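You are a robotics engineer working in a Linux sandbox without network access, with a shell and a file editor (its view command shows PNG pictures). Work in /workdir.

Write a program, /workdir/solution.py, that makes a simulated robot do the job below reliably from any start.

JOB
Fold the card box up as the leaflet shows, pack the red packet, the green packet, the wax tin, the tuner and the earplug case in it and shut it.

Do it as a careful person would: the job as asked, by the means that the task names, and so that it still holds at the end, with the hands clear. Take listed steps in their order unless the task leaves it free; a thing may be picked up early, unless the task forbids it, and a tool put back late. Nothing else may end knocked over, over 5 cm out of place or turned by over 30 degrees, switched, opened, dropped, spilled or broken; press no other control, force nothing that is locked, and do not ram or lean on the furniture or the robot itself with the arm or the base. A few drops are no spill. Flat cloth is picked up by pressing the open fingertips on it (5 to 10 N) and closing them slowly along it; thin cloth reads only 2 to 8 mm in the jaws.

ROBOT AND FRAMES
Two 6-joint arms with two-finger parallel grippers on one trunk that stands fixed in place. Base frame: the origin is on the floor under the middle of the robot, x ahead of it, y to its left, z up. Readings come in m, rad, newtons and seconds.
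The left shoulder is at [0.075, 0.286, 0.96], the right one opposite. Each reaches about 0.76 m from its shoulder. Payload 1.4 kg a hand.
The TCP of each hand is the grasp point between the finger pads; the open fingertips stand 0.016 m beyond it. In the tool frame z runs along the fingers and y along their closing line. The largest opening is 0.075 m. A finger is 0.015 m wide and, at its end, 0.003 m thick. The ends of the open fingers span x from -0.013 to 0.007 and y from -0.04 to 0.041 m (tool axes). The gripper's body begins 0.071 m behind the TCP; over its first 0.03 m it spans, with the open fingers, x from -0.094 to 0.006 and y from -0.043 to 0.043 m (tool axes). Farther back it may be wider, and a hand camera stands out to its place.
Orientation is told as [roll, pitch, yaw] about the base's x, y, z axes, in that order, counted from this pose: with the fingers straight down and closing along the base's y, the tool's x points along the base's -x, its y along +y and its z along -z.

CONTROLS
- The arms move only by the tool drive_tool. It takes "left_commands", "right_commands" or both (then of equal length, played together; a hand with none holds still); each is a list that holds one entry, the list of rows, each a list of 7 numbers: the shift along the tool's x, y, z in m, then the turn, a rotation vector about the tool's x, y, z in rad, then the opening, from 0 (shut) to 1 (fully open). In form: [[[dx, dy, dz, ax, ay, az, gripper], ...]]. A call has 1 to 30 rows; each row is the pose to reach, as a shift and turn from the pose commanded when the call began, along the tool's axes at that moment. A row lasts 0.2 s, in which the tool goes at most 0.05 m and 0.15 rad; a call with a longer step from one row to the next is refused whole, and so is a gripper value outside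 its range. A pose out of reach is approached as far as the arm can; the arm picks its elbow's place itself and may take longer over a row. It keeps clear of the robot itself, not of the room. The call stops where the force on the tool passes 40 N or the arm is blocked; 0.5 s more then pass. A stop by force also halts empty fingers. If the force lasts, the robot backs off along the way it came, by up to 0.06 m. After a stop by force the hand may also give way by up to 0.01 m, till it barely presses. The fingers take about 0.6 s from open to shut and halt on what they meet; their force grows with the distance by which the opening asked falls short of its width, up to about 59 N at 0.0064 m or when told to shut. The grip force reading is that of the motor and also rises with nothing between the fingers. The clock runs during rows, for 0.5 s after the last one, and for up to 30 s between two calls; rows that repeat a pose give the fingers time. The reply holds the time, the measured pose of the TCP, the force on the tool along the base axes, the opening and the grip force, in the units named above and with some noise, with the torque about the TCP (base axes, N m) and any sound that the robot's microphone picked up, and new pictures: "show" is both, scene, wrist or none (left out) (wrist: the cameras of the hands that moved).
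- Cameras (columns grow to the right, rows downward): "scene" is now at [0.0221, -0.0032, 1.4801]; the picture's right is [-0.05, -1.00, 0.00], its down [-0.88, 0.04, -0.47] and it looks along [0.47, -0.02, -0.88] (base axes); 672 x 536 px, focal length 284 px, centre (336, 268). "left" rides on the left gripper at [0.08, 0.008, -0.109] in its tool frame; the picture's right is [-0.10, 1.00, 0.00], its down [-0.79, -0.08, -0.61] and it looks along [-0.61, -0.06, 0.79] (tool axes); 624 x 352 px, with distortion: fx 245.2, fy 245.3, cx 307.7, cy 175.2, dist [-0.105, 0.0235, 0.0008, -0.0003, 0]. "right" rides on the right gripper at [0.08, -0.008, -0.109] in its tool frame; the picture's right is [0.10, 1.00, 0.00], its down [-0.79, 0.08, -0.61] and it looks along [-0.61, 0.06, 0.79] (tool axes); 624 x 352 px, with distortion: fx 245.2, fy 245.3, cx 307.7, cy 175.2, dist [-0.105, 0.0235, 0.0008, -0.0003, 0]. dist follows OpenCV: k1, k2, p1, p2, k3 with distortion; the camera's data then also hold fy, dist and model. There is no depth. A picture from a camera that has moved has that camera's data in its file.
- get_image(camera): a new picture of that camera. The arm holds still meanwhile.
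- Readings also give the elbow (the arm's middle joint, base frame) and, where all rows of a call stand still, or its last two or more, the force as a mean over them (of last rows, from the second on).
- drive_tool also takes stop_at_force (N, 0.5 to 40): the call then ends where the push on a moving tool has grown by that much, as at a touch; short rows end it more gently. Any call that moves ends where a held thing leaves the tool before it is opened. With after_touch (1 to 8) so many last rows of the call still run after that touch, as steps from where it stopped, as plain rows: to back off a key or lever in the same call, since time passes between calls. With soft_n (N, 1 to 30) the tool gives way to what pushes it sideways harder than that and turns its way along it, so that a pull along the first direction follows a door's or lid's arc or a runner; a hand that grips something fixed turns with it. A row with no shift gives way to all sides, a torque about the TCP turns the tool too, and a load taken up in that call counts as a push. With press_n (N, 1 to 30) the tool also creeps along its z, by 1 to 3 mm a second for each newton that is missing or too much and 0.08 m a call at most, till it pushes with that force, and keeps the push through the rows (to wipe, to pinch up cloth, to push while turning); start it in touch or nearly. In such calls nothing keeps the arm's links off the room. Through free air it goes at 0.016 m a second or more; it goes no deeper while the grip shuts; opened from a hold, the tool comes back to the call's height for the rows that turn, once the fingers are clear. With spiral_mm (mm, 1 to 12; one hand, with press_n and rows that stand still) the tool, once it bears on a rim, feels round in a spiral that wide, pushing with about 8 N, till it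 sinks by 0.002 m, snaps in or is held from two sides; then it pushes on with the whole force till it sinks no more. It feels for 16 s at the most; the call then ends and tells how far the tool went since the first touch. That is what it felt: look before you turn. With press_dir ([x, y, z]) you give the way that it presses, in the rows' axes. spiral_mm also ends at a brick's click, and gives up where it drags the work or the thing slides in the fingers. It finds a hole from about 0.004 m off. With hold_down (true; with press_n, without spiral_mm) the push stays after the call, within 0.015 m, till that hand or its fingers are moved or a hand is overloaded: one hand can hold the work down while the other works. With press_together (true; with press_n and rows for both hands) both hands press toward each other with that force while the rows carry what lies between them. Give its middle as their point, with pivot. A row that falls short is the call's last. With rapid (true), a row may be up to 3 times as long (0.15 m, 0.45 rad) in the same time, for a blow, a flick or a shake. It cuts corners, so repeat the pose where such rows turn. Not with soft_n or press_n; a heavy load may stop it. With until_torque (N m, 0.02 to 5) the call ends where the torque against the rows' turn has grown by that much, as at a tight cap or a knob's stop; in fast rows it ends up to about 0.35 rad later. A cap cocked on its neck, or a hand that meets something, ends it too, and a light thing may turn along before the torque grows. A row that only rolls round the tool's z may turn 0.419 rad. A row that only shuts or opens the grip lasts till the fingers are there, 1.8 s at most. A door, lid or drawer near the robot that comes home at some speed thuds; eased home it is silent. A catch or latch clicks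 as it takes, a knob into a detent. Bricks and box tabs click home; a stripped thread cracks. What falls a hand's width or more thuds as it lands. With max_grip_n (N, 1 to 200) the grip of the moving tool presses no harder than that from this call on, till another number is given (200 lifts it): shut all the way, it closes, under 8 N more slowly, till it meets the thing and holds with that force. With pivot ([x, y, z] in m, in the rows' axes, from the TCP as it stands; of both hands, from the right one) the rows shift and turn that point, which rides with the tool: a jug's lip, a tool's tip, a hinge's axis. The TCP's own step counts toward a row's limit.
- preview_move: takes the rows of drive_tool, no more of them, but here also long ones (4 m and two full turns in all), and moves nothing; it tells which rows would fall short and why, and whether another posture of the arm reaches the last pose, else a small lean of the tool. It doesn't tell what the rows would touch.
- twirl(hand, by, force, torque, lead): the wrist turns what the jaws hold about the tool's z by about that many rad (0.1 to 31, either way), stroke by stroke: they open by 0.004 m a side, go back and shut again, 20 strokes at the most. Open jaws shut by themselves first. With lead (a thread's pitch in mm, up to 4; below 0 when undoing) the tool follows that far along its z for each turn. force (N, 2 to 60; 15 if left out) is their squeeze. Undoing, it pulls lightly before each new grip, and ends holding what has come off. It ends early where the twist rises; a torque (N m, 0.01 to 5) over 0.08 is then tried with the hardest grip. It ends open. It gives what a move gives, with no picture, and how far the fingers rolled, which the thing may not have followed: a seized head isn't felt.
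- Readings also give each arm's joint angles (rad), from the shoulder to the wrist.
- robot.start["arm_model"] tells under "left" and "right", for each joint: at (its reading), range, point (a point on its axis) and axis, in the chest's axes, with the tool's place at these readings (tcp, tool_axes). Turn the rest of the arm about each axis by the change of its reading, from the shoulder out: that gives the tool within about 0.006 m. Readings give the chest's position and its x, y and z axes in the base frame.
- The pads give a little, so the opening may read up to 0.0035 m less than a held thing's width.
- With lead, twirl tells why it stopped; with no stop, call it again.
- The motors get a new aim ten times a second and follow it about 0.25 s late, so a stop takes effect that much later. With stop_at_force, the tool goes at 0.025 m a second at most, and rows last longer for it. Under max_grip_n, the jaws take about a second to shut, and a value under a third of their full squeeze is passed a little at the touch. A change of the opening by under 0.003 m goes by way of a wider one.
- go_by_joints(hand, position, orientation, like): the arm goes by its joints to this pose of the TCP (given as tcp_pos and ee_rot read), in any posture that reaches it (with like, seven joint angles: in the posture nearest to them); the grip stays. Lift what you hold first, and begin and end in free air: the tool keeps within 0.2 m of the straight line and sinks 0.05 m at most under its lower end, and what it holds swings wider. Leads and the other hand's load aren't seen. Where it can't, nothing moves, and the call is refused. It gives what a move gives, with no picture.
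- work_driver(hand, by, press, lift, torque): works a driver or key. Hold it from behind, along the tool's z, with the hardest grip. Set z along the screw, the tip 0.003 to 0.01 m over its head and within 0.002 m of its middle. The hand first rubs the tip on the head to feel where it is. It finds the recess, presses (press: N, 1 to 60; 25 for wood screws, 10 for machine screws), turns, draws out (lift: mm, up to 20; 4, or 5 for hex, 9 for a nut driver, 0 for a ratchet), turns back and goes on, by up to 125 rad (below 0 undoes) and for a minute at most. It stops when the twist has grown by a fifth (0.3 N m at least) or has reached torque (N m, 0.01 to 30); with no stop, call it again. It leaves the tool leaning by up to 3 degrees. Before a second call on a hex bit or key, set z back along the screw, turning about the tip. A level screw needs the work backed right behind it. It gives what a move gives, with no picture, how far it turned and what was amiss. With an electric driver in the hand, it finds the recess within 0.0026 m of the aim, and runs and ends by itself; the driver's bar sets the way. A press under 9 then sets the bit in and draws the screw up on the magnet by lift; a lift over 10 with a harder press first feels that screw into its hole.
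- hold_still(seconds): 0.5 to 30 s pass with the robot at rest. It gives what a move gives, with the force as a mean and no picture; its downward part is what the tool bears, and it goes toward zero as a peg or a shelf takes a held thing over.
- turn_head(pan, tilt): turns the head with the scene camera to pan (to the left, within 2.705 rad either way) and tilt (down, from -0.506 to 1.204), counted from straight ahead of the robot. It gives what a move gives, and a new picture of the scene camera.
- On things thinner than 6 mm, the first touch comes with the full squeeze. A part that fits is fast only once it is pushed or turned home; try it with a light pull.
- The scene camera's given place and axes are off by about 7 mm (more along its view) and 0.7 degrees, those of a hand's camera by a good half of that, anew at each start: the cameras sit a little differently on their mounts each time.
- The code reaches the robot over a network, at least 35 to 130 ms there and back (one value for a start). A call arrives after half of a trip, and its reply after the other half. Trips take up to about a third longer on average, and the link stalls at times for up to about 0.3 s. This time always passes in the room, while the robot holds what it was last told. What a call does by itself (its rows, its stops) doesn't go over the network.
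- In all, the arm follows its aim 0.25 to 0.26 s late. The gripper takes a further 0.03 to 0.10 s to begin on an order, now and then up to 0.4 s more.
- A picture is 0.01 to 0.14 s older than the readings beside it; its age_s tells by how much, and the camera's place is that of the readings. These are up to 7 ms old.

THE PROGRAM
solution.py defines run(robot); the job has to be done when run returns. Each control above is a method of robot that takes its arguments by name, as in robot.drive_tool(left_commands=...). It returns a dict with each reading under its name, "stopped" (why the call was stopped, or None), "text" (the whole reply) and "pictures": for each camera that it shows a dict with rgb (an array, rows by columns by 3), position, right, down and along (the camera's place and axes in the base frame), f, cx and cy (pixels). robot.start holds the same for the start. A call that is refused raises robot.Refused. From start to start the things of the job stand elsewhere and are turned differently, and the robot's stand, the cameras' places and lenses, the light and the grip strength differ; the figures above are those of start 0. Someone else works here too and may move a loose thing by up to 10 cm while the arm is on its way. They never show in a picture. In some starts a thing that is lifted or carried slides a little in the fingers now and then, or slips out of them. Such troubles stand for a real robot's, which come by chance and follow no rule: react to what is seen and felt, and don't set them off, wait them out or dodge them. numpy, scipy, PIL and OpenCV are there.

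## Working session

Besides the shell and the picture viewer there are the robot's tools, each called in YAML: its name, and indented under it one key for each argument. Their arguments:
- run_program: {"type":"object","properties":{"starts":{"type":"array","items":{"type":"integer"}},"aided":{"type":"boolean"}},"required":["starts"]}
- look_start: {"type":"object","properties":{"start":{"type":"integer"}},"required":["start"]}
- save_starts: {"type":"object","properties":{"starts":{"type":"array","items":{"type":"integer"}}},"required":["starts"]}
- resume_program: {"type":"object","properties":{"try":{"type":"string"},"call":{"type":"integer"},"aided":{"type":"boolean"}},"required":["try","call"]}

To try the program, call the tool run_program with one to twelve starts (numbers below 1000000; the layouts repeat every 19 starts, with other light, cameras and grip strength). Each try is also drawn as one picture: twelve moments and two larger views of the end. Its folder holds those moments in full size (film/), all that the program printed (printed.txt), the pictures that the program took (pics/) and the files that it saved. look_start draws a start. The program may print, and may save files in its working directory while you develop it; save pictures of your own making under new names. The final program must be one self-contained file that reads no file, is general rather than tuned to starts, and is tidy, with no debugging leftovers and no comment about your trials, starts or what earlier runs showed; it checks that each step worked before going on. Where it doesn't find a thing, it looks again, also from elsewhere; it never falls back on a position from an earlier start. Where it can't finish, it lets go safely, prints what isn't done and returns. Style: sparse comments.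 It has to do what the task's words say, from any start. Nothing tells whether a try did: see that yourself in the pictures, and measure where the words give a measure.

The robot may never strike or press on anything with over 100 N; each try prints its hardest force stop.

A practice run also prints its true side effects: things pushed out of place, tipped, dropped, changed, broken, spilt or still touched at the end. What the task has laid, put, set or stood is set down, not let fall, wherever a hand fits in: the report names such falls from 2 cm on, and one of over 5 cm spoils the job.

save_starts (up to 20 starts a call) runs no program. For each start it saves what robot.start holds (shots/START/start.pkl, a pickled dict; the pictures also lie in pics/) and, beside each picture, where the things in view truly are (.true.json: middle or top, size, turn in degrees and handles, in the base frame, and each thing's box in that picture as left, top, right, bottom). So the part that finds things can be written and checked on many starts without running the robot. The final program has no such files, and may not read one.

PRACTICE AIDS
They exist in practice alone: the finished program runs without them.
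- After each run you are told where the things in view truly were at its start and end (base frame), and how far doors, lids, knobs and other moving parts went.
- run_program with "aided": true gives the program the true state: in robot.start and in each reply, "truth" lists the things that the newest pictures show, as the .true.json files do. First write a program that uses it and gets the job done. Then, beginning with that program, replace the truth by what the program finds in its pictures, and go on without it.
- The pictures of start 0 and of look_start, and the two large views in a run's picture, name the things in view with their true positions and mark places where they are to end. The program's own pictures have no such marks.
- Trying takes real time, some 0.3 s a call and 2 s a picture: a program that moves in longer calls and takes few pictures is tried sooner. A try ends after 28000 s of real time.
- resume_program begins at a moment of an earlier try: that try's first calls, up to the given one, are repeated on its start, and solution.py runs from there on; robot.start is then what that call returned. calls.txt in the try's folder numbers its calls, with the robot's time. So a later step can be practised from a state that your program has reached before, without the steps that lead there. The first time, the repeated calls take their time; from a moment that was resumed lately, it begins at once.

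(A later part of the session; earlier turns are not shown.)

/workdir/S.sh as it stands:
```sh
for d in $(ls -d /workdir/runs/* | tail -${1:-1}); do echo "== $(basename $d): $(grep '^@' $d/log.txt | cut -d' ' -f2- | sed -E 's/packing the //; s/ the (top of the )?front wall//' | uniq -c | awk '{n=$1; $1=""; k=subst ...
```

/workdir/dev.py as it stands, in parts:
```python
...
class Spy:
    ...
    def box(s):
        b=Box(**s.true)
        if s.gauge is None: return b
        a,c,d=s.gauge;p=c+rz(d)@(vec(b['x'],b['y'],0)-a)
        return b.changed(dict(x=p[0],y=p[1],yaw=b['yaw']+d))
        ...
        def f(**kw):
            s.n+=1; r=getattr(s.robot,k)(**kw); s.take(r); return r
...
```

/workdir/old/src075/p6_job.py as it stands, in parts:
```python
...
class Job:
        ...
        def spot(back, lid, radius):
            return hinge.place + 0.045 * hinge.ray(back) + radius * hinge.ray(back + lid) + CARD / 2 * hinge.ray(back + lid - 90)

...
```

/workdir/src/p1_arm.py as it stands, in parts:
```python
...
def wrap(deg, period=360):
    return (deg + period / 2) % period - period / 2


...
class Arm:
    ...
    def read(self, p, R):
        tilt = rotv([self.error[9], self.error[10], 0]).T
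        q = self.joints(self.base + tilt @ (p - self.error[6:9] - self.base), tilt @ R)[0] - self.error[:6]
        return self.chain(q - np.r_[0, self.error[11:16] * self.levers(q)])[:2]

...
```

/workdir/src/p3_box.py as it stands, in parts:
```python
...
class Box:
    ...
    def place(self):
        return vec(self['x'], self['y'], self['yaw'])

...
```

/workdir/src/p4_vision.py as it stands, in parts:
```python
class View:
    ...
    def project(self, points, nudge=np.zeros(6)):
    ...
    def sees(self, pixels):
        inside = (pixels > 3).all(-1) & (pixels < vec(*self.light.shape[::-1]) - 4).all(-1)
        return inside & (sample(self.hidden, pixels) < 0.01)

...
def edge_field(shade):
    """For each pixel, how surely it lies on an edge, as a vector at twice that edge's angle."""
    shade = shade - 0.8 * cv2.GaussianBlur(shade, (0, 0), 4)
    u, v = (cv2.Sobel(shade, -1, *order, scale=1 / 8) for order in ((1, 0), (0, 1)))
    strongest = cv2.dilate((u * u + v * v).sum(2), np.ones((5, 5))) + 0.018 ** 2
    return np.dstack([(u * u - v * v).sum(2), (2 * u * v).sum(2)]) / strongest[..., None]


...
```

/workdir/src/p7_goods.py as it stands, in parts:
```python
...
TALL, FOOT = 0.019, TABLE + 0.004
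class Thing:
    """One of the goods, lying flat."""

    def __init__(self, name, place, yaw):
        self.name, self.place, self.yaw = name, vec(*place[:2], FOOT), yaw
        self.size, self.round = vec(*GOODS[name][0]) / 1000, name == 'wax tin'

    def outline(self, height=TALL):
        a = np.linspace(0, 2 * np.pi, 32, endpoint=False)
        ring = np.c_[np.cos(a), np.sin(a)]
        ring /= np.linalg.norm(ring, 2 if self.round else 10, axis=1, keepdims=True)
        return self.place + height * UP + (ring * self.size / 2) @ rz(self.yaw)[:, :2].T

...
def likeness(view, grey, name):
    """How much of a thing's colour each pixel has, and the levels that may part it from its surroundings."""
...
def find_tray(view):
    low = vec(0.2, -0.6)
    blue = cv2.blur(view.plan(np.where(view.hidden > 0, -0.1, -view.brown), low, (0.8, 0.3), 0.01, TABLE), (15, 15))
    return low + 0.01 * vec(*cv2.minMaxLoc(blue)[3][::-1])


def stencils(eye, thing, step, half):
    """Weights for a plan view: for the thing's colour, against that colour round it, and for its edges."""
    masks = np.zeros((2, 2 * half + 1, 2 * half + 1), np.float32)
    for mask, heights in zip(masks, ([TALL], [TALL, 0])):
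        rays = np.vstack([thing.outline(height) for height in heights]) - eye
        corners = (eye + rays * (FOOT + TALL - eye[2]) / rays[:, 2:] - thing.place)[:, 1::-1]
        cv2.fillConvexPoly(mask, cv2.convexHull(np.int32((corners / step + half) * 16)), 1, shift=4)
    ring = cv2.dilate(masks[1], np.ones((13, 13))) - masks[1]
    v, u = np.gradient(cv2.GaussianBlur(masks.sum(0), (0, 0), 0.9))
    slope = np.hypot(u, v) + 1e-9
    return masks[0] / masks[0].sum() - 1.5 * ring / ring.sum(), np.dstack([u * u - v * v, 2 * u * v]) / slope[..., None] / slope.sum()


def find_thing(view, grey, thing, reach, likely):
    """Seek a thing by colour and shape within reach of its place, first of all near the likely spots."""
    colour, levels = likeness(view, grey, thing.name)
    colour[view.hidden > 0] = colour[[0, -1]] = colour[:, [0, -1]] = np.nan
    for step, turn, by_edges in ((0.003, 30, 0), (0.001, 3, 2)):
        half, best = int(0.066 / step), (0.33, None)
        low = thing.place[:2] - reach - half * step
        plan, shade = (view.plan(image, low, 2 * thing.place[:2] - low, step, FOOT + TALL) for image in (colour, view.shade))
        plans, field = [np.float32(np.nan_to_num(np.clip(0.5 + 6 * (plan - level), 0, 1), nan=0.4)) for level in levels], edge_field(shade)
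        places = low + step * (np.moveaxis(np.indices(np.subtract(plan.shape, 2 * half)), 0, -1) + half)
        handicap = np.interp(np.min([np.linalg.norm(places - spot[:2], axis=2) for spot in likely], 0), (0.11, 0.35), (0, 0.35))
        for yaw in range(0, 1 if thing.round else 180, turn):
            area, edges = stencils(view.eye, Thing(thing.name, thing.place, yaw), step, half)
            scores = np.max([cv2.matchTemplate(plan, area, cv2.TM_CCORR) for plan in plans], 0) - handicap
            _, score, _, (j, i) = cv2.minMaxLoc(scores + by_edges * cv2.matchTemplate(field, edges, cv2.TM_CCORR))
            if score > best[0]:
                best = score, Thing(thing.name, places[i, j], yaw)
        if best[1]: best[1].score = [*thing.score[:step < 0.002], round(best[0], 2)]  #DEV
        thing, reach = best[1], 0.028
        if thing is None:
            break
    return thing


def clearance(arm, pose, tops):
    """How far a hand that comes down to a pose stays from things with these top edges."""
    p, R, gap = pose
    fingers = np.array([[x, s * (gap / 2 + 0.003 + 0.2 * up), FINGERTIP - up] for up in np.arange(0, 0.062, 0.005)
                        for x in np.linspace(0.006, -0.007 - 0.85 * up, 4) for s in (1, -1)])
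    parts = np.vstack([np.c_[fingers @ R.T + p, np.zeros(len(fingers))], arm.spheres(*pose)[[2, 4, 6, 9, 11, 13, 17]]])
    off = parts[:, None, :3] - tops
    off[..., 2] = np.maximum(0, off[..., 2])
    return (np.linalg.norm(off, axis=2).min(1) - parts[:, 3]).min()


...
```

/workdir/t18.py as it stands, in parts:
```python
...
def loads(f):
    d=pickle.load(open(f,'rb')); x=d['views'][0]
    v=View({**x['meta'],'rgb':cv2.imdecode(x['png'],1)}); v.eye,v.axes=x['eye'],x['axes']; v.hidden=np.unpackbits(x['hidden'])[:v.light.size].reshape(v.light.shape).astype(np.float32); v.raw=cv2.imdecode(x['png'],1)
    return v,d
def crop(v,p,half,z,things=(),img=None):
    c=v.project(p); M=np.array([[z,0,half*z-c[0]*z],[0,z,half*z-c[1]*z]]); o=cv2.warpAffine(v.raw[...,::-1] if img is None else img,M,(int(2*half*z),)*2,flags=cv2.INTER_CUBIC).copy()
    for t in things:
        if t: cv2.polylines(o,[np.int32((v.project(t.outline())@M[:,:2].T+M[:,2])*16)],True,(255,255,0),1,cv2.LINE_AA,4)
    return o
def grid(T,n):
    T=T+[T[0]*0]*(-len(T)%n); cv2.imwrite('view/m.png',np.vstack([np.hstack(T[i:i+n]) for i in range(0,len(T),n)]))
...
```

run_program:
  starts: [4,3,7,9,11,18]
  aided: true

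```text
start 4: the program ran to its end; ended at 1643 s after 659 calls; force stops 0; side effects: none; picture: runs/080_start4/film.png
truly, at the start (base frame, m): card box middle [0.444, 0.169, 0.721], turned -102.0 degrees; red packet middle [0.593, -0.152, 0.734], turned -20.0 degrees; card box inside top [0.446, 0.168, 0.723], turned -102.0 degrees; green packet middle [0.677, -0.182, 0.734], turned -20.0 degrees; wax tin middle [0.568, -0.217, 0.734], turned -20.0 degrees; tuner middle [0.652, -0.247, 0.734], turned -20.0 degrees; earplug case middle [0.587, -0.296, 0.734], turned -20.0 degrees; card box right front ear middle [0.326, 0.077, 0.721], turned to -0.0 degrees (shut 90.0, open 0.0); card box inner wall middle [0.302, 0.198, 0.721], turned to 0.0 degrees (shut 90.0, open 0.0); card box wall top middle [0.326, 0.193, 0.721], turned to -0.0 degrees (shut 90.0, open 0.0); card box right side middle [0.421, 0.057, 0.721], turned to 0.0 degrees (shut 90.0, open 0.0); card box front wall middle [0.352, 0.188, 0.721], turned to -0.0 degrees (shut 90.0, open 0.0); card box right back ear middle [0.513, 0.038, 0.721], turned to 0.0 degrees (shut 90.0, open 0.0); card box left front ear middle [0.372, 0.3, 0.721], turned to -0.0 degrees (shut 90.0, open 0.0); card box back wall middle [0.536, 0.15, 0.721], turned to -0.0 degrees (shut 90.0, open 0.0); card box left side middle [0.467, 0.28, 0.721], turned to 0.0 degrees (shut 90.0, open 0.0)
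truly, at the end (base frame, m): card box middle [0.327, 0.124, 0.721], turned -1.0 degrees; card box inside top [0.327, 0.126, 0.723], turned -1.0 degrees; card box wall top middle [0.325, 0.056, 0.767], turned to 87.4 degrees (shut 90.0, open 0.0); card box front wall middle [0.325, 0.052, 0.744], turned to 89.3 degrees (shut 90.0, open 0.0); card box inner wall middle [0.325, 0.059, 0.745], turned to 91.7 degrees (shut 90.0, open 0.0); card box back wall middle [0.328, 0.197, 0.744], turned to 87.4 degrees (shut 90.0, open 0.0); card box lid flap middle [0.325, 0.064, 0.742], turned to 84.3 degrees (shut 90.0, open 0.0); card box lid middle [0.327, 0.131, 0.763], turned to 95.3 degrees (shut 90.0, open 0.0); card box left side middle [0.235, 0.126, 0.744], turned to 89.7 degrees (shut 90.0, open 0.0); card box left lid wing middle [0.24, 0.131, 0.746], turned to 89.4 degrees (shut 90.0, open 0.0); card box right side middle [0.418, 0.122, 0.744], turned to 89.7 degrees (shut 90.0, open 0.0); goods tray middle [0.61, -0.232, 0.726], turned -20.0 degrees
truly, parts that move: card box right front ear turns from 90 (shut) to 0 (open) degrees: -0 at the start, -6.3 to 125.4 on the way, 89.6 at the end; card box inner wall turns from 90 (shut) to 0 (open) degrees: 0 at the start, 0 to 110.9 on the way, 91.7 at the end; card box wall top turns from 90 (shut) to 0 (open) degrees: -0 at the start, -0 to 112.5 on the way, 87.4 at the end; card box right side turns from 90 (shut) to 0 (open) degrees: 0 at the start, -0.1 to 138.8 on the way, 89.7 at the end; card box front wall turns from 90 (shut) to 0 (open) degrees: -0 at the start, -0.2 to 96 on the way, 89.3 at the end; card box right back ear turns from 90 (shut) to 0 (open) degrees: 0 at the start, -6.5 to 147.8 on the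 way, 89.4 at the end; card box left front ear turns from 90 (shut) to 0 (open) degrees: -0 at the start, -5.7 to 130.9 on the way, 89.6 at the end; card box back wall turns from 90 (shut) to 0 (open) degrees: -0 at the start, -0.7 to 90.6 on the way, 87.4 at the end

start 3: the program ran to its end; ended at 1575 s after 623 calls; force stops 0; side effects: none; picture: runs/080_start3/film.png
truly, at the start (base frame, m): card box middle [0.402, 0.137, 0.721], turned -92.0 degrees; red packet middle [0.425, -0.271, 0.734], turned 124.0 degrees; card box inside top [0.404, 0.137, 0.723], turned -92.0 degrees; green packet middle [0.376, -0.197, 0.734], turned 124.0 degrees; wax tin middle [0.485, -0.234, 0.734], turned 124.0 degrees; tuner middle [0.434, -0.159, 0.734], turned 124.0 degrees; earplug case middle [0.516, -0.158, 0.734], turned 124.0 degrees; card box right front ear middle [0.303, 0.025, 0.721], turned to -0.0 degrees (shut 90.0, open 0.0); card box right side middle [0.399, 0.022, 0.721], turned to 0.0 degrees (shut 90.0, open 0.0); card box front wall middle [0.308, 0.139, 0.721], turned to -0.0 degrees (shut 90.0, open 0.0); card box wall top middle [0.282, 0.14, 0.721], turned to -0.0 degrees (shut 90.0, open 0.0); card box inner wall middle [0.257, 0.14, 0.721], turned to 0.0 degrees (shut 90.0, open 0.0); goods tray middle [0.459, -0.196, 0.726], turned 124.0 degrees; card box right back ear middle [0.493, 0.02, 0.721], turned to 0.0 degrees (shut 90.0, open 0.0); card box back wall middle [0.497, 0.134, 0.721], turned to -0.0 degrees (shut 90.0, open 0.0); card box left front ear middle [0.309, 0.253, 0.721], turned to -0.0 degrees (shut 90.0, open 0.0)
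truly, at the end (base frame, m): card box middle [0.321, 0.13, 0.721], turned -3.0 degrees; card box inside top [0.321, 0.132, 0.723], turned -3.0 degrees; card box wall top middle [0.318, 0.061, 0.767], turned to 82.0 degrees (shut 90.0, open 0.0); card box back wall middle [0.325, 0.202, 0.744], turned to 87.4 degrees (shut 90.0, open 0.0); goods tray middle [0.459, -0.196, 0.726], turned 124.0 degrees; card box front wall middle [0.318, 0.058, 0.744], turned to 89.4 degrees (shut 90.0, open 0.0); card box inner wall middle [0.318, 0.065, 0.745], turned to 97.0 degrees (shut 90.0, open 0.0); card box lid flap middle [0.318, 0.07, 0.743], turned to 84.7 degrees (shut 90.0, open 0.0); card box lid middle [0.322, 0.137, 0.764], turned to 94.9 degrees (shut 90.0, open 0.0); card box left lid wing middle [0.234, 0.139, 0.747], turned to 89.6 degrees (shut 90.0, open 0.0); card box left side middle [0.23, 0.134, 0.744], turned to 89.7 degrees (shut 90.0, open 0.0); card box right side middle [0.413, 0.126, 0.744], turned to 89.7 degrees (shut 90.0, open 0.0)
truly, parts that move: card box right front ear turns from 90 (shut) to 0 (open) degrees: -0 at the start, -6.1 to 119.7 on the way, 89.6 at the end; card box right side turns from 90 (shut) to 0 (open) degrees: 0 at the start, 0 to 138.8 on the way, 89.7 at the end; card box front wall turns from 90 (shut) to 0 (open) degrees: -0 at the start, -0.2 to 94.2 on the way, 89.4 at the end; card box wall top turns from 90 (shut) to 0 (open) degrees: -0 at the start, -0 to 112.4 on the way, 82 at the end; card box inner wall turns from 90 (shut) to 0 (open) degrees: 0 at the start, -0.1 to 111.1 on the way, 97 at the end; card box right back ear turns from 90 (shut) to 0 (open) degrees: 0 at the start, -6.3 to 147.2 on the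 way, 89.4 at the end; card box back wall turns from 90 (shut) to 0 (open) degrees: -0 at the start, -1.6 to 90.6 on the way, 87.4 at the end; card box left front ear turns from 90 (shut) to 0 (open) degrees: -0 at the start, -6.1 to 125.7 on the way, 89.6 at the end

start 7: the program ran to its end; ended at 1582 s after 627 calls; force stops 0; side effects: none; picture: runs/080_start7/film.png
truly, at the start (base frame, m): card box middle [0.386, 0.158, 0.721], turned -97.0 degrees; red packet middle [0.536, -0.289, 0.734], turned -156.0 degrees; card box inside top [0.388, 0.158, 0.723], turned -97.0 degrees; green packet middle [0.455, -0.325, 0.734], turned -156.0 degrees; wax tin middle [0.509, -0.224, 0.734], turned -156.0 degrees; tuner middle [0.427, -0.261, 0.734], turned -156.0 degrees; earplug case middle [0.441, -0.18, 0.734], turned -156.0 degrees; card box right front ear middle [0.277, 0.056, 0.721], turned to -0.0 degrees (shut 90.0, open 0.0); card box right side middle [0.373, 0.045, 0.721], turned to 0.0 degrees (shut 90.0, open 0.0); goods tray middle [0.468, -0.243, 0.726], turned -156.0 degrees; card box front wall middle [0.292, 0.169, 0.721], turned to -0.0 degrees (shut 90.0, open 0.0); card box wall top middle [0.267, 0.172, 0.721], turned to -0.0 degrees (shut 90.0, open 0.0); card box inner wall middle [0.241, 0.175, 0.721], turned to 0.0 degrees (shut 90.0, open 0.0); card box right back ear middle [0.466, 0.034, 0.721], turned to 0.0 degrees (shut 90.0, open 0.0); card box back wall middle [0.48, 0.147, 0.721], turned to -0.0 degrees (shut 90.0, open 0.0); card box left front ear middle [0.303, 0.283, 0.721], turned to -0.0 degrees (shut 90.0, open 0.0)
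truly, at the end (base frame, m): card box inside top [0.331, 0.128, 0.723], turned -4.0 degrees; card box wall top middle [0.326, 0.058, 0.767], turned to 88.6 degrees (shut 90.0, open 0.0); card box front wall middle [0.326, 0.055, 0.744], turned to 89.3 degrees (shut 90.0, open 0.0); card box inner wall middle [0.326, 0.062, 0.745], turned to 90.5 degrees (shut 90.0, open 0.0); card box back wall middle [0.335, 0.199, 0.744], turned to 87.4 degrees (shut 90.0, open 0.0); card box lid flap middle [0.327, 0.067, 0.743], turned to 84.6 degrees (shut 90.0, open 0.0); goods tray middle [0.468, -0.242, 0.726], turned -156.0 degrees; card box lid middle [0.331, 0.134, 0.764], turned to 95.0 degrees (shut 90.0, open 0.0); card box left lid wing middle [0.244, 0.137, 0.747], turned to 89.6 degrees (shut 90.0, open 0.0); card box left side middle [0.239, 0.133, 0.744], turned to 89.7 degrees (shut 90.0, open 0.0); card box right side middle [0.422, 0.121, 0.744], turned to 89.7 degrees (shut 90.0, open 0.0)
truly, parts that move: card box right front ear turns from 90 (shut) to 0 (open) degrees: -0 at the start, -6.4 to 122.4 on the way, 89.6 at the end; card box right side turns from 90 (shut) to 0 (open) degrees: 0 at the start, 0 to 138.9 on the way, 89.7 at the end; card box front wall turns from 90 (shut) to 0 (open) degrees: -0 at the start, -0.2 to 93.9 on the way, 89.3 at the end; card box wall top turns from 90 (shut) to 0 (open) degrees: -0 at the start, -0 to 97.4 on the way, 88.6 at the end; card box inner wall turns from 90 (shut) to 0 (open) degrees: 0 at the start, 0 to 110.6 on the way, 90.5 at the end; card box right back ear turns from 90 (shut) to 0 (open) degrees: 0 at the start, -6.6 to 148.9 on the way, 89.4 at the end; card box back wall turns from 90 (shut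) to 0 (open) degrees: -0 at the start, -1.6 to 90.7 on the way, 87.4 at the end; card box left front ear turns from 90 (shut) to 0 (open) degrees: -0 at the start, -5.4 to 126.6 on the way, 89.6 at the end

start 9: the program ran to its end; ended at 1603 s after 657 calls; force stops 0; side effects: none; picture: runs/080_start9/film.png
truly, at the start (base frame, m): card box middle [0.437, 0.201, 0.721], turned -30.0 degrees; red packet middle [0.368, -0.073, 0.734], turned 24.0 degrees; card box inside top [0.438, 0.202, 0.723], turned -30.0 degrees; green packet middle [0.449, -0.036, 0.734], turned 24.0 degrees; wax tin middle [0.395, -0.138, 0.734], turned 24.0 degrees; tuner middle [0.477, -0.101, 0.734], turned 24.0 degrees; earplug case middle [0.464, -0.181, 0.734], turned 24.0 degrees; card box left front ear middle [0.29, 0.174, 0.721], turned to -0.0 degrees (shut 90.0, open 0.0); card box wall top middle [0.377, 0.097, 0.721], turned to -0.0 degrees (shut 90.0, open 0.0); card box inner wall middle [0.364, 0.075, 0.721], turned to 0.0 degrees (shut 90.0, open 0.0); card box front wall middle [0.39, 0.119, 0.721], turned to -0.0 degrees (shut 90.0, open 0.0); card box left side middle [0.338, 0.258, 0.721], turned to 0.0 degrees (shut 90.0, open 0.0); card box right front ear middle [0.487, 0.06, 0.721], turned to -0.0 degrees (shut 90.0, open 0.0); card box left back ear middle [0.386, 0.339, 0.721], turned to 0.0 degrees (shut 90.0, open 0.0); card box right side middle [0.536, 0.144, 0.721], turned to 0.0 degrees (shut 90.0, open 0.0); card box back wall middle [0.484, 0.282, 0.721], turned to -0.0 degrees (shut 90.0, open 0.0)
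truly, at the end (base frame, m): card box middle [0.335, 0.13, 0.721], turned -1.0 degrees; red packet middle [0.295, 0.157, 0.732], turned 89.0 degrees; card box inside top [0.335, 0.132, 0.723], turned -1.0 degrees; green packet middle [0.371, 0.159, 0.732], turned 89.0 degrees; wax tin middle [0.336, 0.098, 0.732], turned 143.0 degrees; tuner middle [0.39, 0.102, 0.732], turned 89.0 degrees; earplug case middle [0.464, -0.181, 0.734], turned 24.0 degrees; card box lid flap middle [0.338, 0.321, 0.863], turned to 70.5 degrees (shut 90.0, open 0.0); card box left lid wing middle [0.25, 0.273, 0.814], turned to 89.8 degrees (shut 90.0, open 0.0); card box lid middle [0.337, 0.281, 0.8], turned to 0.2 degrees (shut 90.0, open 0.0); card box right lid wing middle [0.424, 0.27, 0.814], turned to 89.7 degrees (shut 90.0, open 0.0); card box back wall middle [0.336, 0.218, 0.737], turned to 44.3 degrees (shut 90.0, open 0.0); card box left back ear middle [0.269, 0.196, 0.744], turned to 97.8 degrees (shut 90.0, open 0.0); card box right back ear middle [0.402, 0.197, 0.744], turned to 89.3 degrees (shut 90.0, open 0.0); card box left side middle [0.243, 0.131, 0.744], turned to 89.5 degrees (shut 90.0, open 0.0); card box right side middle [0.427, 0.129, 0.744], turned to 88.8 degrees (shut 90.0, open 0.0)
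truly, parts that move: card box left front ear turns from 90 (shut) to 0 (open) degrees: -0 at the start, -6.2 to 125.6 on the way, 89.6 at the end; card box wall top turns from 90 (shut) to 0 (open) degrees: -0 at the start, -0 to 97.8 on the way, 83.1 at the end; card box inner wall turns from 90 (shut) to 0 (open) degrees: 0 at the start, 0 to 110.2 on the way, 95.9 at the end; card box front wall turns from 90 (shut) to 0 (open) degrees: -0 at the start, -0.3 to 93.9 on the way, 89.4 at the end; card box left side turns from 90 (shut) to 0 (open) degrees: 0 at the start, 0 to 138.8 on the way, 89.5 at the end; card box right front ear turns from 90 (shut) to 0 (open) degrees: -0 at the start, -5.1 to 126.5 on the way, 89.6 at the end; card box left back ear turns from 90 (shut) to 0 (open) degrees: 0 at the start, -6.4 to 163.2 on the way, 97.8 at the end; card box right side turns from 90 (shut) to 0 (open) degrees: 0 at the start, 0 to 138.1 on the way, 88.8 at the end
packing the tuner: it is not to be seen
packing the tuner: it is not to be seen
packing the tuner: it is not to be seen
packing the tuner: it is not to be seen
packing the tuner: it is not to be seen
packing the tuner: it is not to be seen
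packing the tuner: it is not to be seen

start 11: the program ran to its end; ended at 1599 s after 677 calls; force stops 0; side effects: none; picture: runs/080_start11/film.png
truly, at the start (base frame, m): card box middle [0.365, 0.049, 0.721], turned -61.0 degrees; red packet middle [0.339, -0.286, 0.734], turned 88.0 degrees; card box inside top [0.367, 0.05, 0.723], turned -61.0 degrees; green packet middle [0.342, -0.197, 0.734], turned 88.0 degrees; wax tin middle [0.408, -0.291, 0.734], turned 88.0 degrees; tuner middle [0.412, -0.201, 0.734], turned 88.0 degrees; earplug case middle [0.478, -0.249, 0.734], turned 88.0 degrees; card box wall top middle [0.26, -0.009, 0.721], turned to -0.0 degrees (shut 90.0, open 0.0); card box front wall middle [0.283, 0.003, 0.721], turned to -0.0 degrees (shut 90.0, open 0.0); card box inner wall middle [0.238, -0.022, 0.721], turned to 0.0 degrees (shut 90.0, open 0.0); card box right front ear middle [0.337, -0.097, 0.721], turned to -0.0 degrees (shut 90.0, open 0.0); card box left front ear middle [0.225, 0.101, 0.721], turned to -0.0 degrees (shut 90.0, open 0.0); card box right side middle [0.421, -0.05, 0.721], turned to 0.0 degrees (shut 90.0, open 0.0); card box left side middle [0.309, 0.149, 0.721], turned to 0.0 degrees (shut 90.0, open 0.0); goods tray middle [0.41, -0.246, 0.726], turned 88.0 degrees; card box back wall middle [0.447, 0.096, 0.721], turned to -0.0 degrees (shut 90.0, open 0.0)
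truly, at the end (base frame, m): card box middle [0.33, 0.122, 0.721], turned -5.0 degrees; red packet middle [0.295, 0.154, 0.732], turned -95.0 degrees; card box inside top [0.33, 0.124, 0.723], turned -5.0 degrees; green packet middle [0.371, 0.145, 0.732], turned 84.0 degrees; wax tin middle [0.332, 0.089, 0.732], turned -157.0 degrees; tuner middle [0.383, 0.087, 0.732], turned 84.0 degrees; earplug case middle [0.478, -0.249, 0.734], turned 88.0 degrees; card box lid flap middle [0.347, 0.312, 0.863], turned to 70.2 degrees (shut 90.0, open 0.0); card box left lid wing middle [0.256, 0.271, 0.814], turned to 89.8 degrees (shut 90.0, open 0.0); card box lid middle [0.344, 0.273, 0.8], turned to 0.1 degrees (shut 90.0, open 0.0); card box right lid wing middle [0.43, 0.255, 0.814], turned to 89.5 degrees (shut 90.0, open 0.0); card box back wall middle [0.338, 0.21, 0.737], turned to 44.4 degrees (shut 90.0, open 0.0); card box left back ear middle [0.27, 0.193, 0.744], turned to 97.3 degrees (shut 90.0, open 0.0); card box right back ear middle [0.403, 0.185, 0.744], turned to 88.4 degrees (shut 90.0, open 0.0); goods tray middle [0.41, -0.246, 0.726], turned 88.0 degrees; card box left side middle [0.239, 0.13, 0.744], turned to 89.4 degrees (shut 90.0, open 0.0)
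truly, parts that move: card box wall top turns from 90 (shut) to 0 (open) degrees: -0 at the start, -0 to 96.7 on the way, 83.7 at the end; card box front wall turns from 90 (shut) to 0 (open) degrees: -0 at the start, -0.3 to 93.7 on the way, 89.4 at the end; card box inner wall turns from 90 (shut) to 0 (open) degrees: 0 at the start, 0 to 110 on the way, 95.3 at the end; card box right front ear turns from 90 (shut) to 0 (open) degrees: -0 at the start, -5.4 to 121.8 on the way, 89.6 at the end; card box left front ear turns from 90 (shut) to 0 (open) degrees: -0 at the start, -6.2 to 129.7 on the way, 89.6 at the end; card box right side turns from 90 (shut) to 0 (open) degrees: 0 at the start, -0.1 to 138.3 on the way, 89 at the end; card box left side turns from 90 (shut) to 0 (open) degrees: 0 at the start, 0 to 138.8 on the way, 89.4 at the end; card box back wall turns from 90 (shut) to 0 (open) degrees: -0 at the start, -1.2 to 90.6 on the way, 44.4 at the end
packing the tuner: the tuner is out of reach
packing the tuner: the tuner is out of reach
packing the tuner: the tuner is out of reach
packing the tuner: the tuner is out of reach
packing the tuner: the tuner is out of reach
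packing the tuner: the tuner is out of reach
packing the tuner: the tuner is out of reach

start 18: the program ran to its end; ended at 1676 s after 697 calls; force stops 0; side effects: none; picture: runs/080_start18/film.png
truly, at the start (base frame, m): card box middle [0.393, 0.095, 0.721], turned -110.0 degrees; red packet middle [0.432, -0.2, 0.734], turned -105.0 degrees; card box inside top [0.394, 0.094, 0.723], turned -110.0 degrees; green packet middle [0.409, -0.286, 0.734], turned -105.0 degrees; wax tin middle [0.365, -0.18, 0.734], turned -105.0 degrees; tuner middle [0.342, -0.267, 0.734], turned -105.0 degrees; earplug case middle [0.288, -0.206, 0.734], turned -105.0 degrees; card box front wall middle [0.304, 0.127, 0.721], turned to -0.0 degrees (shut 90.0, open 0.0); card box wall top middle [0.28, 0.135, 0.721], turned to -0.0 degrees (shut 90.0, open 0.0); card box right front ear middle [0.263, 0.02, 0.721], turned to -0.0 degrees (shut 90.0, open 0.0); card box right side middle [0.354, -0.013, 0.721], turned to 0.0 degrees (shut 90.0, open 0.0); card box inner wall middle [0.256, 0.144, 0.721], turned to 0.0 degrees (shut 90.0, open 0.0); goods tray middle [0.353, -0.223, 0.726], turned -105.0 degrees; card box back wall middle [0.481, 0.063, 0.721], turned to -0.0 degrees (shut 90.0, open 0.0); card box left front ear middle [0.34, 0.235, 0.721], turned to -0.0 degrees (shut 90.0, open 0.0); card box right back ear middle [0.442, -0.044, 0.721], turned to 0.0 degrees (shut 90.0, open 0.0)
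truly, at the end (base frame, m): card box middle [0.322, 0.118, 0.721], turned -3.0 degrees; red packet middle [0.283, 0.146, 0.732], turned -92.0 degrees; card box inside top [0.322, 0.12, 0.723], turned -3.0 degrees; green packet middle [0.36, 0.143, 0.732], turned -92.0 degrees; wax tin middle [0.324, 0.088, 0.732], turned 14.0 degrees; tuner middle [0.376, 0.085, 0.732], turned -92.0 degrees; earplug case middle [0.288, -0.206, 0.734], turned -105.0 degrees; card box lid flap middle [0.331, 0.31, 0.862], turned to 70.4 degrees (shut 90.0, open 0.0); card box lid middle [0.329, 0.27, 0.799], turned to 0.2 degrees (shut 90.0, open 0.0); card box left lid wing middle [0.242, 0.264, 0.813], turned to 90.1 degrees (shut 90.0, open 0.0); card box right lid wing middle [0.416, 0.256, 0.813], turned to 89.6 degrees (shut 90.0, open 0.0); card box back wall middle [0.326, 0.206, 0.737], turned to 44.1 degrees (shut 90.0, open 0.0); card box left back ear middle [0.259, 0.187, 0.744], turned to 96.6 degrees (shut 90.0, open 0.0); card box right back ear middle [0.392, 0.184, 0.744], turned to 89.2 degrees (shut 90.0, open 0.0); goods tray middle [0.353, -0.223, 0.726], turned -105.0 degrees; card box left side middle [0.23, 0.123, 0.744], turned to 89.7 degrees (shut 90.0, open 0.0)
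truly, parts that move: card box front wall turns from 90 (shut) to 0 (open) degrees: -0 at the start, -0.2 to 93.7 on the way, 89.3 at the end; card box wall top turns from 90 (shut) to 0 (open) degrees: -0 at the start, -0 to 100.5 on the way, 86.4 at the end; card box right front ear turns from 90 (shut) to 0 (open) degrees: -0 at the start, -5.8 to 117.9 on the way, 89.6 at the end; card box right side turns from 90 (shut) to 0 (open) degrees: 0 at the start, -0.1 to 138.6 on the way, 89.1 at the end; card box inner wall turns from 90 (shut) to 0 (open) degrees: 0 at the start, 0 to 110 on the way, 92.6 at the end; card box back wall turns from 90 (shut) to 0 (open) degrees: -0 at the start, -1.3 to 90.2 on the way, 44.1 at the end; card box left front ear turns from 90 (shut) to 0 (open) degrees: -0 at the start, -5.5 to 131.5 on the way, 89.6 at the end; card box right back ear turns from 90 (shut) to 0 (open) degrees: 0 at the start, -6 to 149.1 on the way, 89.2 at the end
packing the tuner: the tuner is out of reach
packing the tuner: the tuner is out of reach
packing the tuner: the tuner is out of reach
packing the tuner: the tuner is out of reach
packing the tuner: the tuner is out of reach
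packing the tuner: the tuner is out of reach
packing the tuner: the tuner is out of reach
```

```bash
cd /workdir; sh S.sh 6
```

```text
== 080_start11: left side x3, right side x3, bending x3, locking x3, tuner x8,  flats 4
      7 TROUBLE the tuner is out of reach ['<lambda>:91', 'pack:53', 'plan_packing:141']
      1 ERR ['fill:91', 'achieve:38'] Failure('packing the tuner')
[-38 28 0] -89 [38 26 0] 90 [5 -32 0] -152 [55 -30 0] 89 | > END 677 calls 1196 s wall 79 s cpu
== 080_start18: right side x3, locking x3, right wing x4, right back ear x2, tuner x8,  flats 6
      7 TROUBLE the tuner is out of reach ['<lambda>:91', 'pack:53', 'plan_packing:141']
      1 ERR ['fill:91', 'achieve:38'] Failure('packing the tuner')
[-39 25 0] -89 [37 26 0] -89 [4 -30 0] 17 [55 -30 0] -89 | > END 697 calls 1178 s wall 81 s cpu
== 080_start3: right front ear x2, right back ear x2,  flats 3
[-38 24 0] -90 [37 29 0] -91 [1 -31 0] -117 [54 -27 0] -91 [-51 -29 0] -90 | pushed rbe=90 back=90 lid=64 flap=115 > back=87 lbe=90 lid=95 flap=85 !y+6 !back+6 !flap-20 !lbe+6 END 623 calls 1137 s wall 60 s cpu
== 080_start4: right front ear x2, locking x4, right back ear x2,  flats 7
[-39 26 0] 89 [36 23 0] 89 [4 -29 0] 100 [53 -32 0] 88 [-50 -32 0] 89 | pushed back=90 lid=62 flap=117 > back=87 lbe=90 lid=95 flap=84 !y+5 !top-5 !inner+5 !back+6 !flap-19 END 659 calls 1126 s wall 63 s cpu
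== 080_start7: bending x3, locking x3, right back ear x2,  flats 3
[-39 27 0] -90 [35 26 0] -90 [2 -27 0] -37 [54 -29 0] -91 [-52 -28 0] -2 | pushed back=90 lid=66 flap=114 > back=87 lbe=90 lid=95 flap=85 !y+5 !top-7 !inner+6 !back+7 !flap-19 !lbe+6 !lw+6 END 627 calls 1137 s wall 61 s cpu
== 080_start9: locking x3, tuner x8,  flats 5
      7 TROUBLE it is not to be seen ['achieve:32', '<lambda>:91', 'pack:52']
      1 ERR ['fill:91', 'achieve:38'] Failure('packing the tuner')
[-40 26 0] 90 [35 29 0] 90 [1 -32 0] 144 [55 -27 0] 90 | > END 657 calls 1141 s wall 76 s cpu
```

```bash
cd /workdir; for s in 9 11 18 3 4 7; do sed -n '/packing the tuner/,$p' runs/080_start$s/log.txt | grep -m2 -E 'left at|seen' | sed -E 's/  +/ /g' | tr '\n' ' '; echo; done; cat > t21.py <<'E'
from t18 import *
T=[];U=[]
for s in (9,11,18,3,4):
    L=open(f'runs/080_start{s}/log.txt').read(); n=int(re.search(r'@(\d+) packing the tuner',L)[1])
    F=[f for f in sorted(glob.glob(f'runs/080_start{s}/seek*.pkl')) if int(f[-7:-4])>n+10][:2]
    v,d=loads(F[0]); T.append(crop(v,d['asked'][0].place,100,1.2,d['found'],np.uint8((v.raw[...,::-1]*2.).clip(0,255))))
    v,d=loads(F[1]); U.append(crop(v,Box(**d['box']).at(0,-20,20),40,3,d['found'],np.uint8((v.raw[...,::-1]*1.5).clip(0,255))))
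grid(T+U,5)
E
python3 t21.py
```

```text
 left at [ 55.9 -27.7 4. ] [0.54, 0.85]  seen [ 102.7 -323.1] [0.56, 0.74] true [ 55.5 -27. 0. ] 90.0 
 left at [ 49.1 -10.8 4. ] [0.62, 0.85]  seen [-108.6 -45.3] [0.68, 0.97] true [ 55.8 -30.2 0. ] 89.0 
 left at [ 46.5 -12.9 4. ] [0.64, 0.82]  seen [-112.3 -40.7] [0.71, 0.78] true [ 55.7 -30.1 0. ] -89.0 
 left at [ 53.5 -18.8 4. ] [0.63, 0.99]  seen [80.7 45.5] [0.64, 0.67] true [ 54. -27.1 0. ] -91.0 
 left at [37.9 2.4 4. ] [0.57, 0.83]  seen [ 48.7 -35.2] [0.63, 0.89] true [ 53.6 -32.1 0. ] 88.0 
 left at [ 55.3 -20.7 4. ] [0.62, 0.94]  seen [77.7 45.1] [0.57, 0.7] true [ 54.2 -29.3 0. ] -91.0 
```

View /workdir/view/m.png

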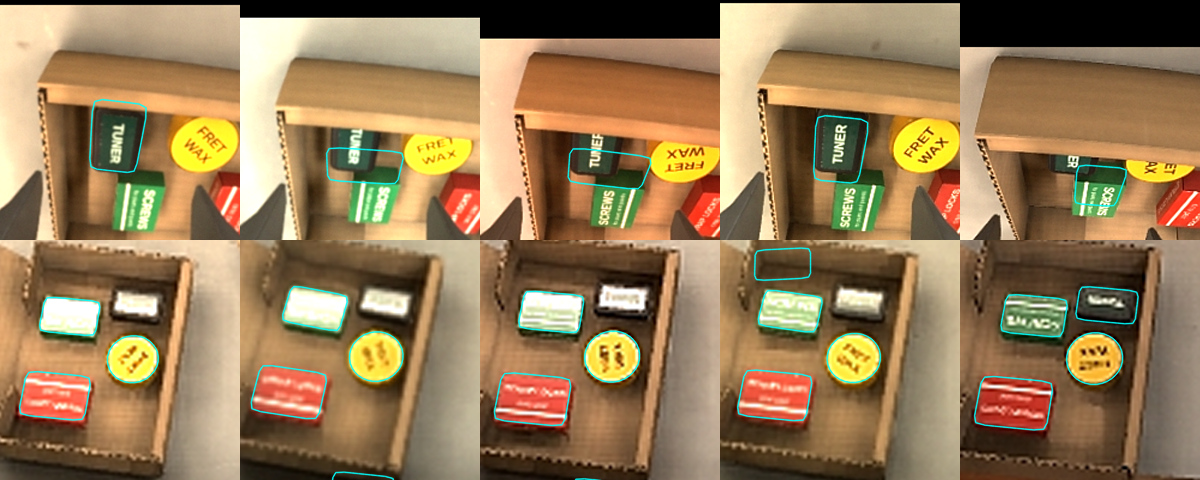

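```bash
cd /workdir; python3 - <<'E'
p='/workdir/src/p7_goods.py'; s=open(p).read()
a=s.index('def find_thing'); b=s.index('def clearance')
s=s[:a]+'''def match_thing(view, colour, levels, thing, reach, step, turn, by_edges):
    """For each place within reach of a thing: that place, how well the thing fits there, and at which yaw."""
    half, yaws, scores = int(0.066 / step), np.arange(0, 1 if thing.round else 180, turn), []
    low = thing.place[:2] - reach - half * step
    plan, shade = (view.plan(image, low, 2 * thing.place[:2] - low, step, FOOT + TALL) for image in (colour, view.shade))
    field = edge_field(shade) * np.isfinite(plan)[..., None]
    plans = [np.float32(np.nan_to_num(np.clip(0.5 + 6 * (plan - level), 0, 1), nan=0.4)) for level in levels]
    for yaw in yaws:
        area, edges = stencils(view.eye, Thing(thing.name, thing.place, yaw), step, half)
        scores.append(np.max([cv2.matchTemplate(plan, area, cv2.TM_CCORR) for plan in plans], 0)
                      + by_edges * cv2.matchTemplate(field, edges, cv2.TM_CCORR))
    return low + step * (np.moveaxis(np.indices(scores[0].shape), 0, -1) + half), np.max(scores, 0), yaws[np.argmax(scores, 0)]


def find_thing(view, grey, thing, reach, likely):
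    """Seek a thing by colour and shape within reach of its place, first of all near the likely spots."""
    colour, levels = likeness(view, grey, thing.name)
    colour[view.hidden > 0] = colour[[0, -1]] = colour[:, [0, -1]] = np.nan
    places, scores, _ = match_thing(view, colour, levels, thing, reach, 0.003, 20, P[0])
    handicap = np.interp(np.min([np.linalg.norm(places - spot[:2], axis=2) for spot in likely], 0), (0.09, 0.35), (0, 0.35))
    scores, found = scores - handicap, []
    while len(found) < 4 and scores.max() > 0.3:
        rough = np.unravel_index(scores.argmax(), scores.shape)
        near, fits, yaws = match_thing(view, colour, levels, Thing(thing.name, places[rough], 0), 0.026, 0.001, 4, 2)
        fine = np.unravel_index(fits.argmax(), fits.shape)
        found.append(Thing(thing.name, near[fine], yaws[fine], fits[fine] - handicap[rough]))
        scores[(np.linalg.norm(places - places[rough], axis=2) < 0.035) | (scores < scores[rough] - 0.35)] = 0
    return max((thing for thing in found if thing.score > 0.6), key=lambda thing: thing.score, default=None)


'''+s[b:]
s=s.replace("def __init__(self, name, place, yaw):\n        self.name, self.place, self.yaw = name, vec(*place[:2], FOOT), yaw","def __init__(self, name, place, yaw, score=0.0):\n        self.name, self.place, self.yaw, self.score = name, vec(*place[:2], FOOT), yaw, score")
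s=s.replace("""    return masks[0] / masks[0].sum() - 1.5""","""    if thing.name == 'tuner':
        # Its display may glare, so its rim and sides count most.
        masks[0] = masks[P[2]] - P[1] * (cv2.distanceTransform(np.uint8(masks[0]), cv2.DIST_L2, 3) * step > 0.005)
    return masks[0] / masks[0].sum() - 1.5""")
s+="P=[.7,.8,1]\n"
open(p,'w').write(s)
E
cat > t19.py <<'E'
from t18 import *
def cases(names):
  for run in sorted(glob.glob('runs/07[79]*')+glob.glob('runs/08*')):
    old=set()
    for f in sorted(glob.glob(run+'/seek*.pkl'))[:18]:
        v,d=loads(f); box=Box(**d['box']); tb=d['things'].get('card box'); sc=d['camera']=='scene'
        for n in names:
            if n not in d['things']: continue
            tt=d['things'][n]; tp=box.at(0,0,0)+vec(*tt['centre'])-vec(*tb['centre']); inbox=np.linalg.norm(tp[:2]-box.place[:2])<.09
            if not sc and (inbox or d['asked'][0].name!=n or np.linalg.norm(tp[:2]-d['asked'][0].place[:2])>.1 or not v.sees(v.project(Thing(n,tp,0).outline())).all()): continue
            if (n,sc,inbox) in old: continue
            old.add((n,sc,inbox))
            yield f,v,d,n,tp,tt,inbox,([find_tray(v)]+[box.place]*int(inbox) if sc else [d['asked'][0].place])
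def test(C):
    S=collections.defaultdict(list); bad=[]; t0=time.time()
    for f,v,d,n,tp,tt,inbox,likely in C:
        t=find_thing(v,d['grey'],Thing(n,d['asked'][0].place,0),d['reach'],likely)
        e=(np.linalg.norm(t.place[:2]-tp[:2])*1e3,0 if t.round else abs(wrap(t.yaw-tt['yaw'],90 if n[0]=='e' else 180)),t.score) if t else (999,99,0)
        if e[0]>18 or e[1]>15: bad.append(f"{f[5:8]}.{f[14:-12]}{d['camera'][0]}{'B'*int(inbox)}{n[:3]} {e[0]:.0f}/{e[1]:.0f}/{e[2]:.2f}")
        else: S[d['camera'][0]+'B'*int(inbox)+n[:3]].append(e[2])
    print(bad,{k:(len(a),round(float(min(a)),2),round(float(np.median(a)),2)) for k,a in S.items()},round((time.time()-t0)/len(C),1))
if __name__=='__main__':
    C=list(cases(['tuner']))
    for q in ([0,0,0],[.7,0,0],[.7,.8,0],[.7,.8,1],[.7,1,1]): P[:]=q; print(q); test(C)
E
python3 t19.py
```

```text
[0, 0, 0]
['080.11sBtun 169/4/0.95', '080.18sBtun 27/0/0.82', '080.9sBtun 170/1/0.82'] {'stun': (12, 1.04, 1.42), 'rtun': (11, 1.19, 1.38), 'sBtun': (7, 0.82, 0.92)} 1.5
[0.7, 0, 0]
['080.11sBtun 169/4/0.95', '080.18sBtun 27/0/0.82', '080.4sBtun 489/1/0.90', '080.9sBtun 170/1/0.82'] {'stun': (12, 1.04, 1.42), 'rtun': (11, 1.19, 1.38), 'sBtun': (6, 0.82, 0.93)} 1.3
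[0.7, 0.8, 0]
[] {'stun': (12, 1.24, 1.54), 'rtun': (11, 1.25, 1.43), 'sBtun': (10, 0.82, 0.97)} 0.9
[0.7, 0.8, 1]
[] {'stun': (12, 1.19, 1.39), 'rtun': (11, 1.15, 1.42), 'sBtun': (10, 0.83, 0.93)} 1.2
[0.7, 1, 1]
['079.4sBtun 97/3/1.05'] {'stun': (12, 1.26, 1.41), 'rtun': (11, 1.16, 1.45), 'sBtun': (9, 0.88, 0.97)} 1.2
```

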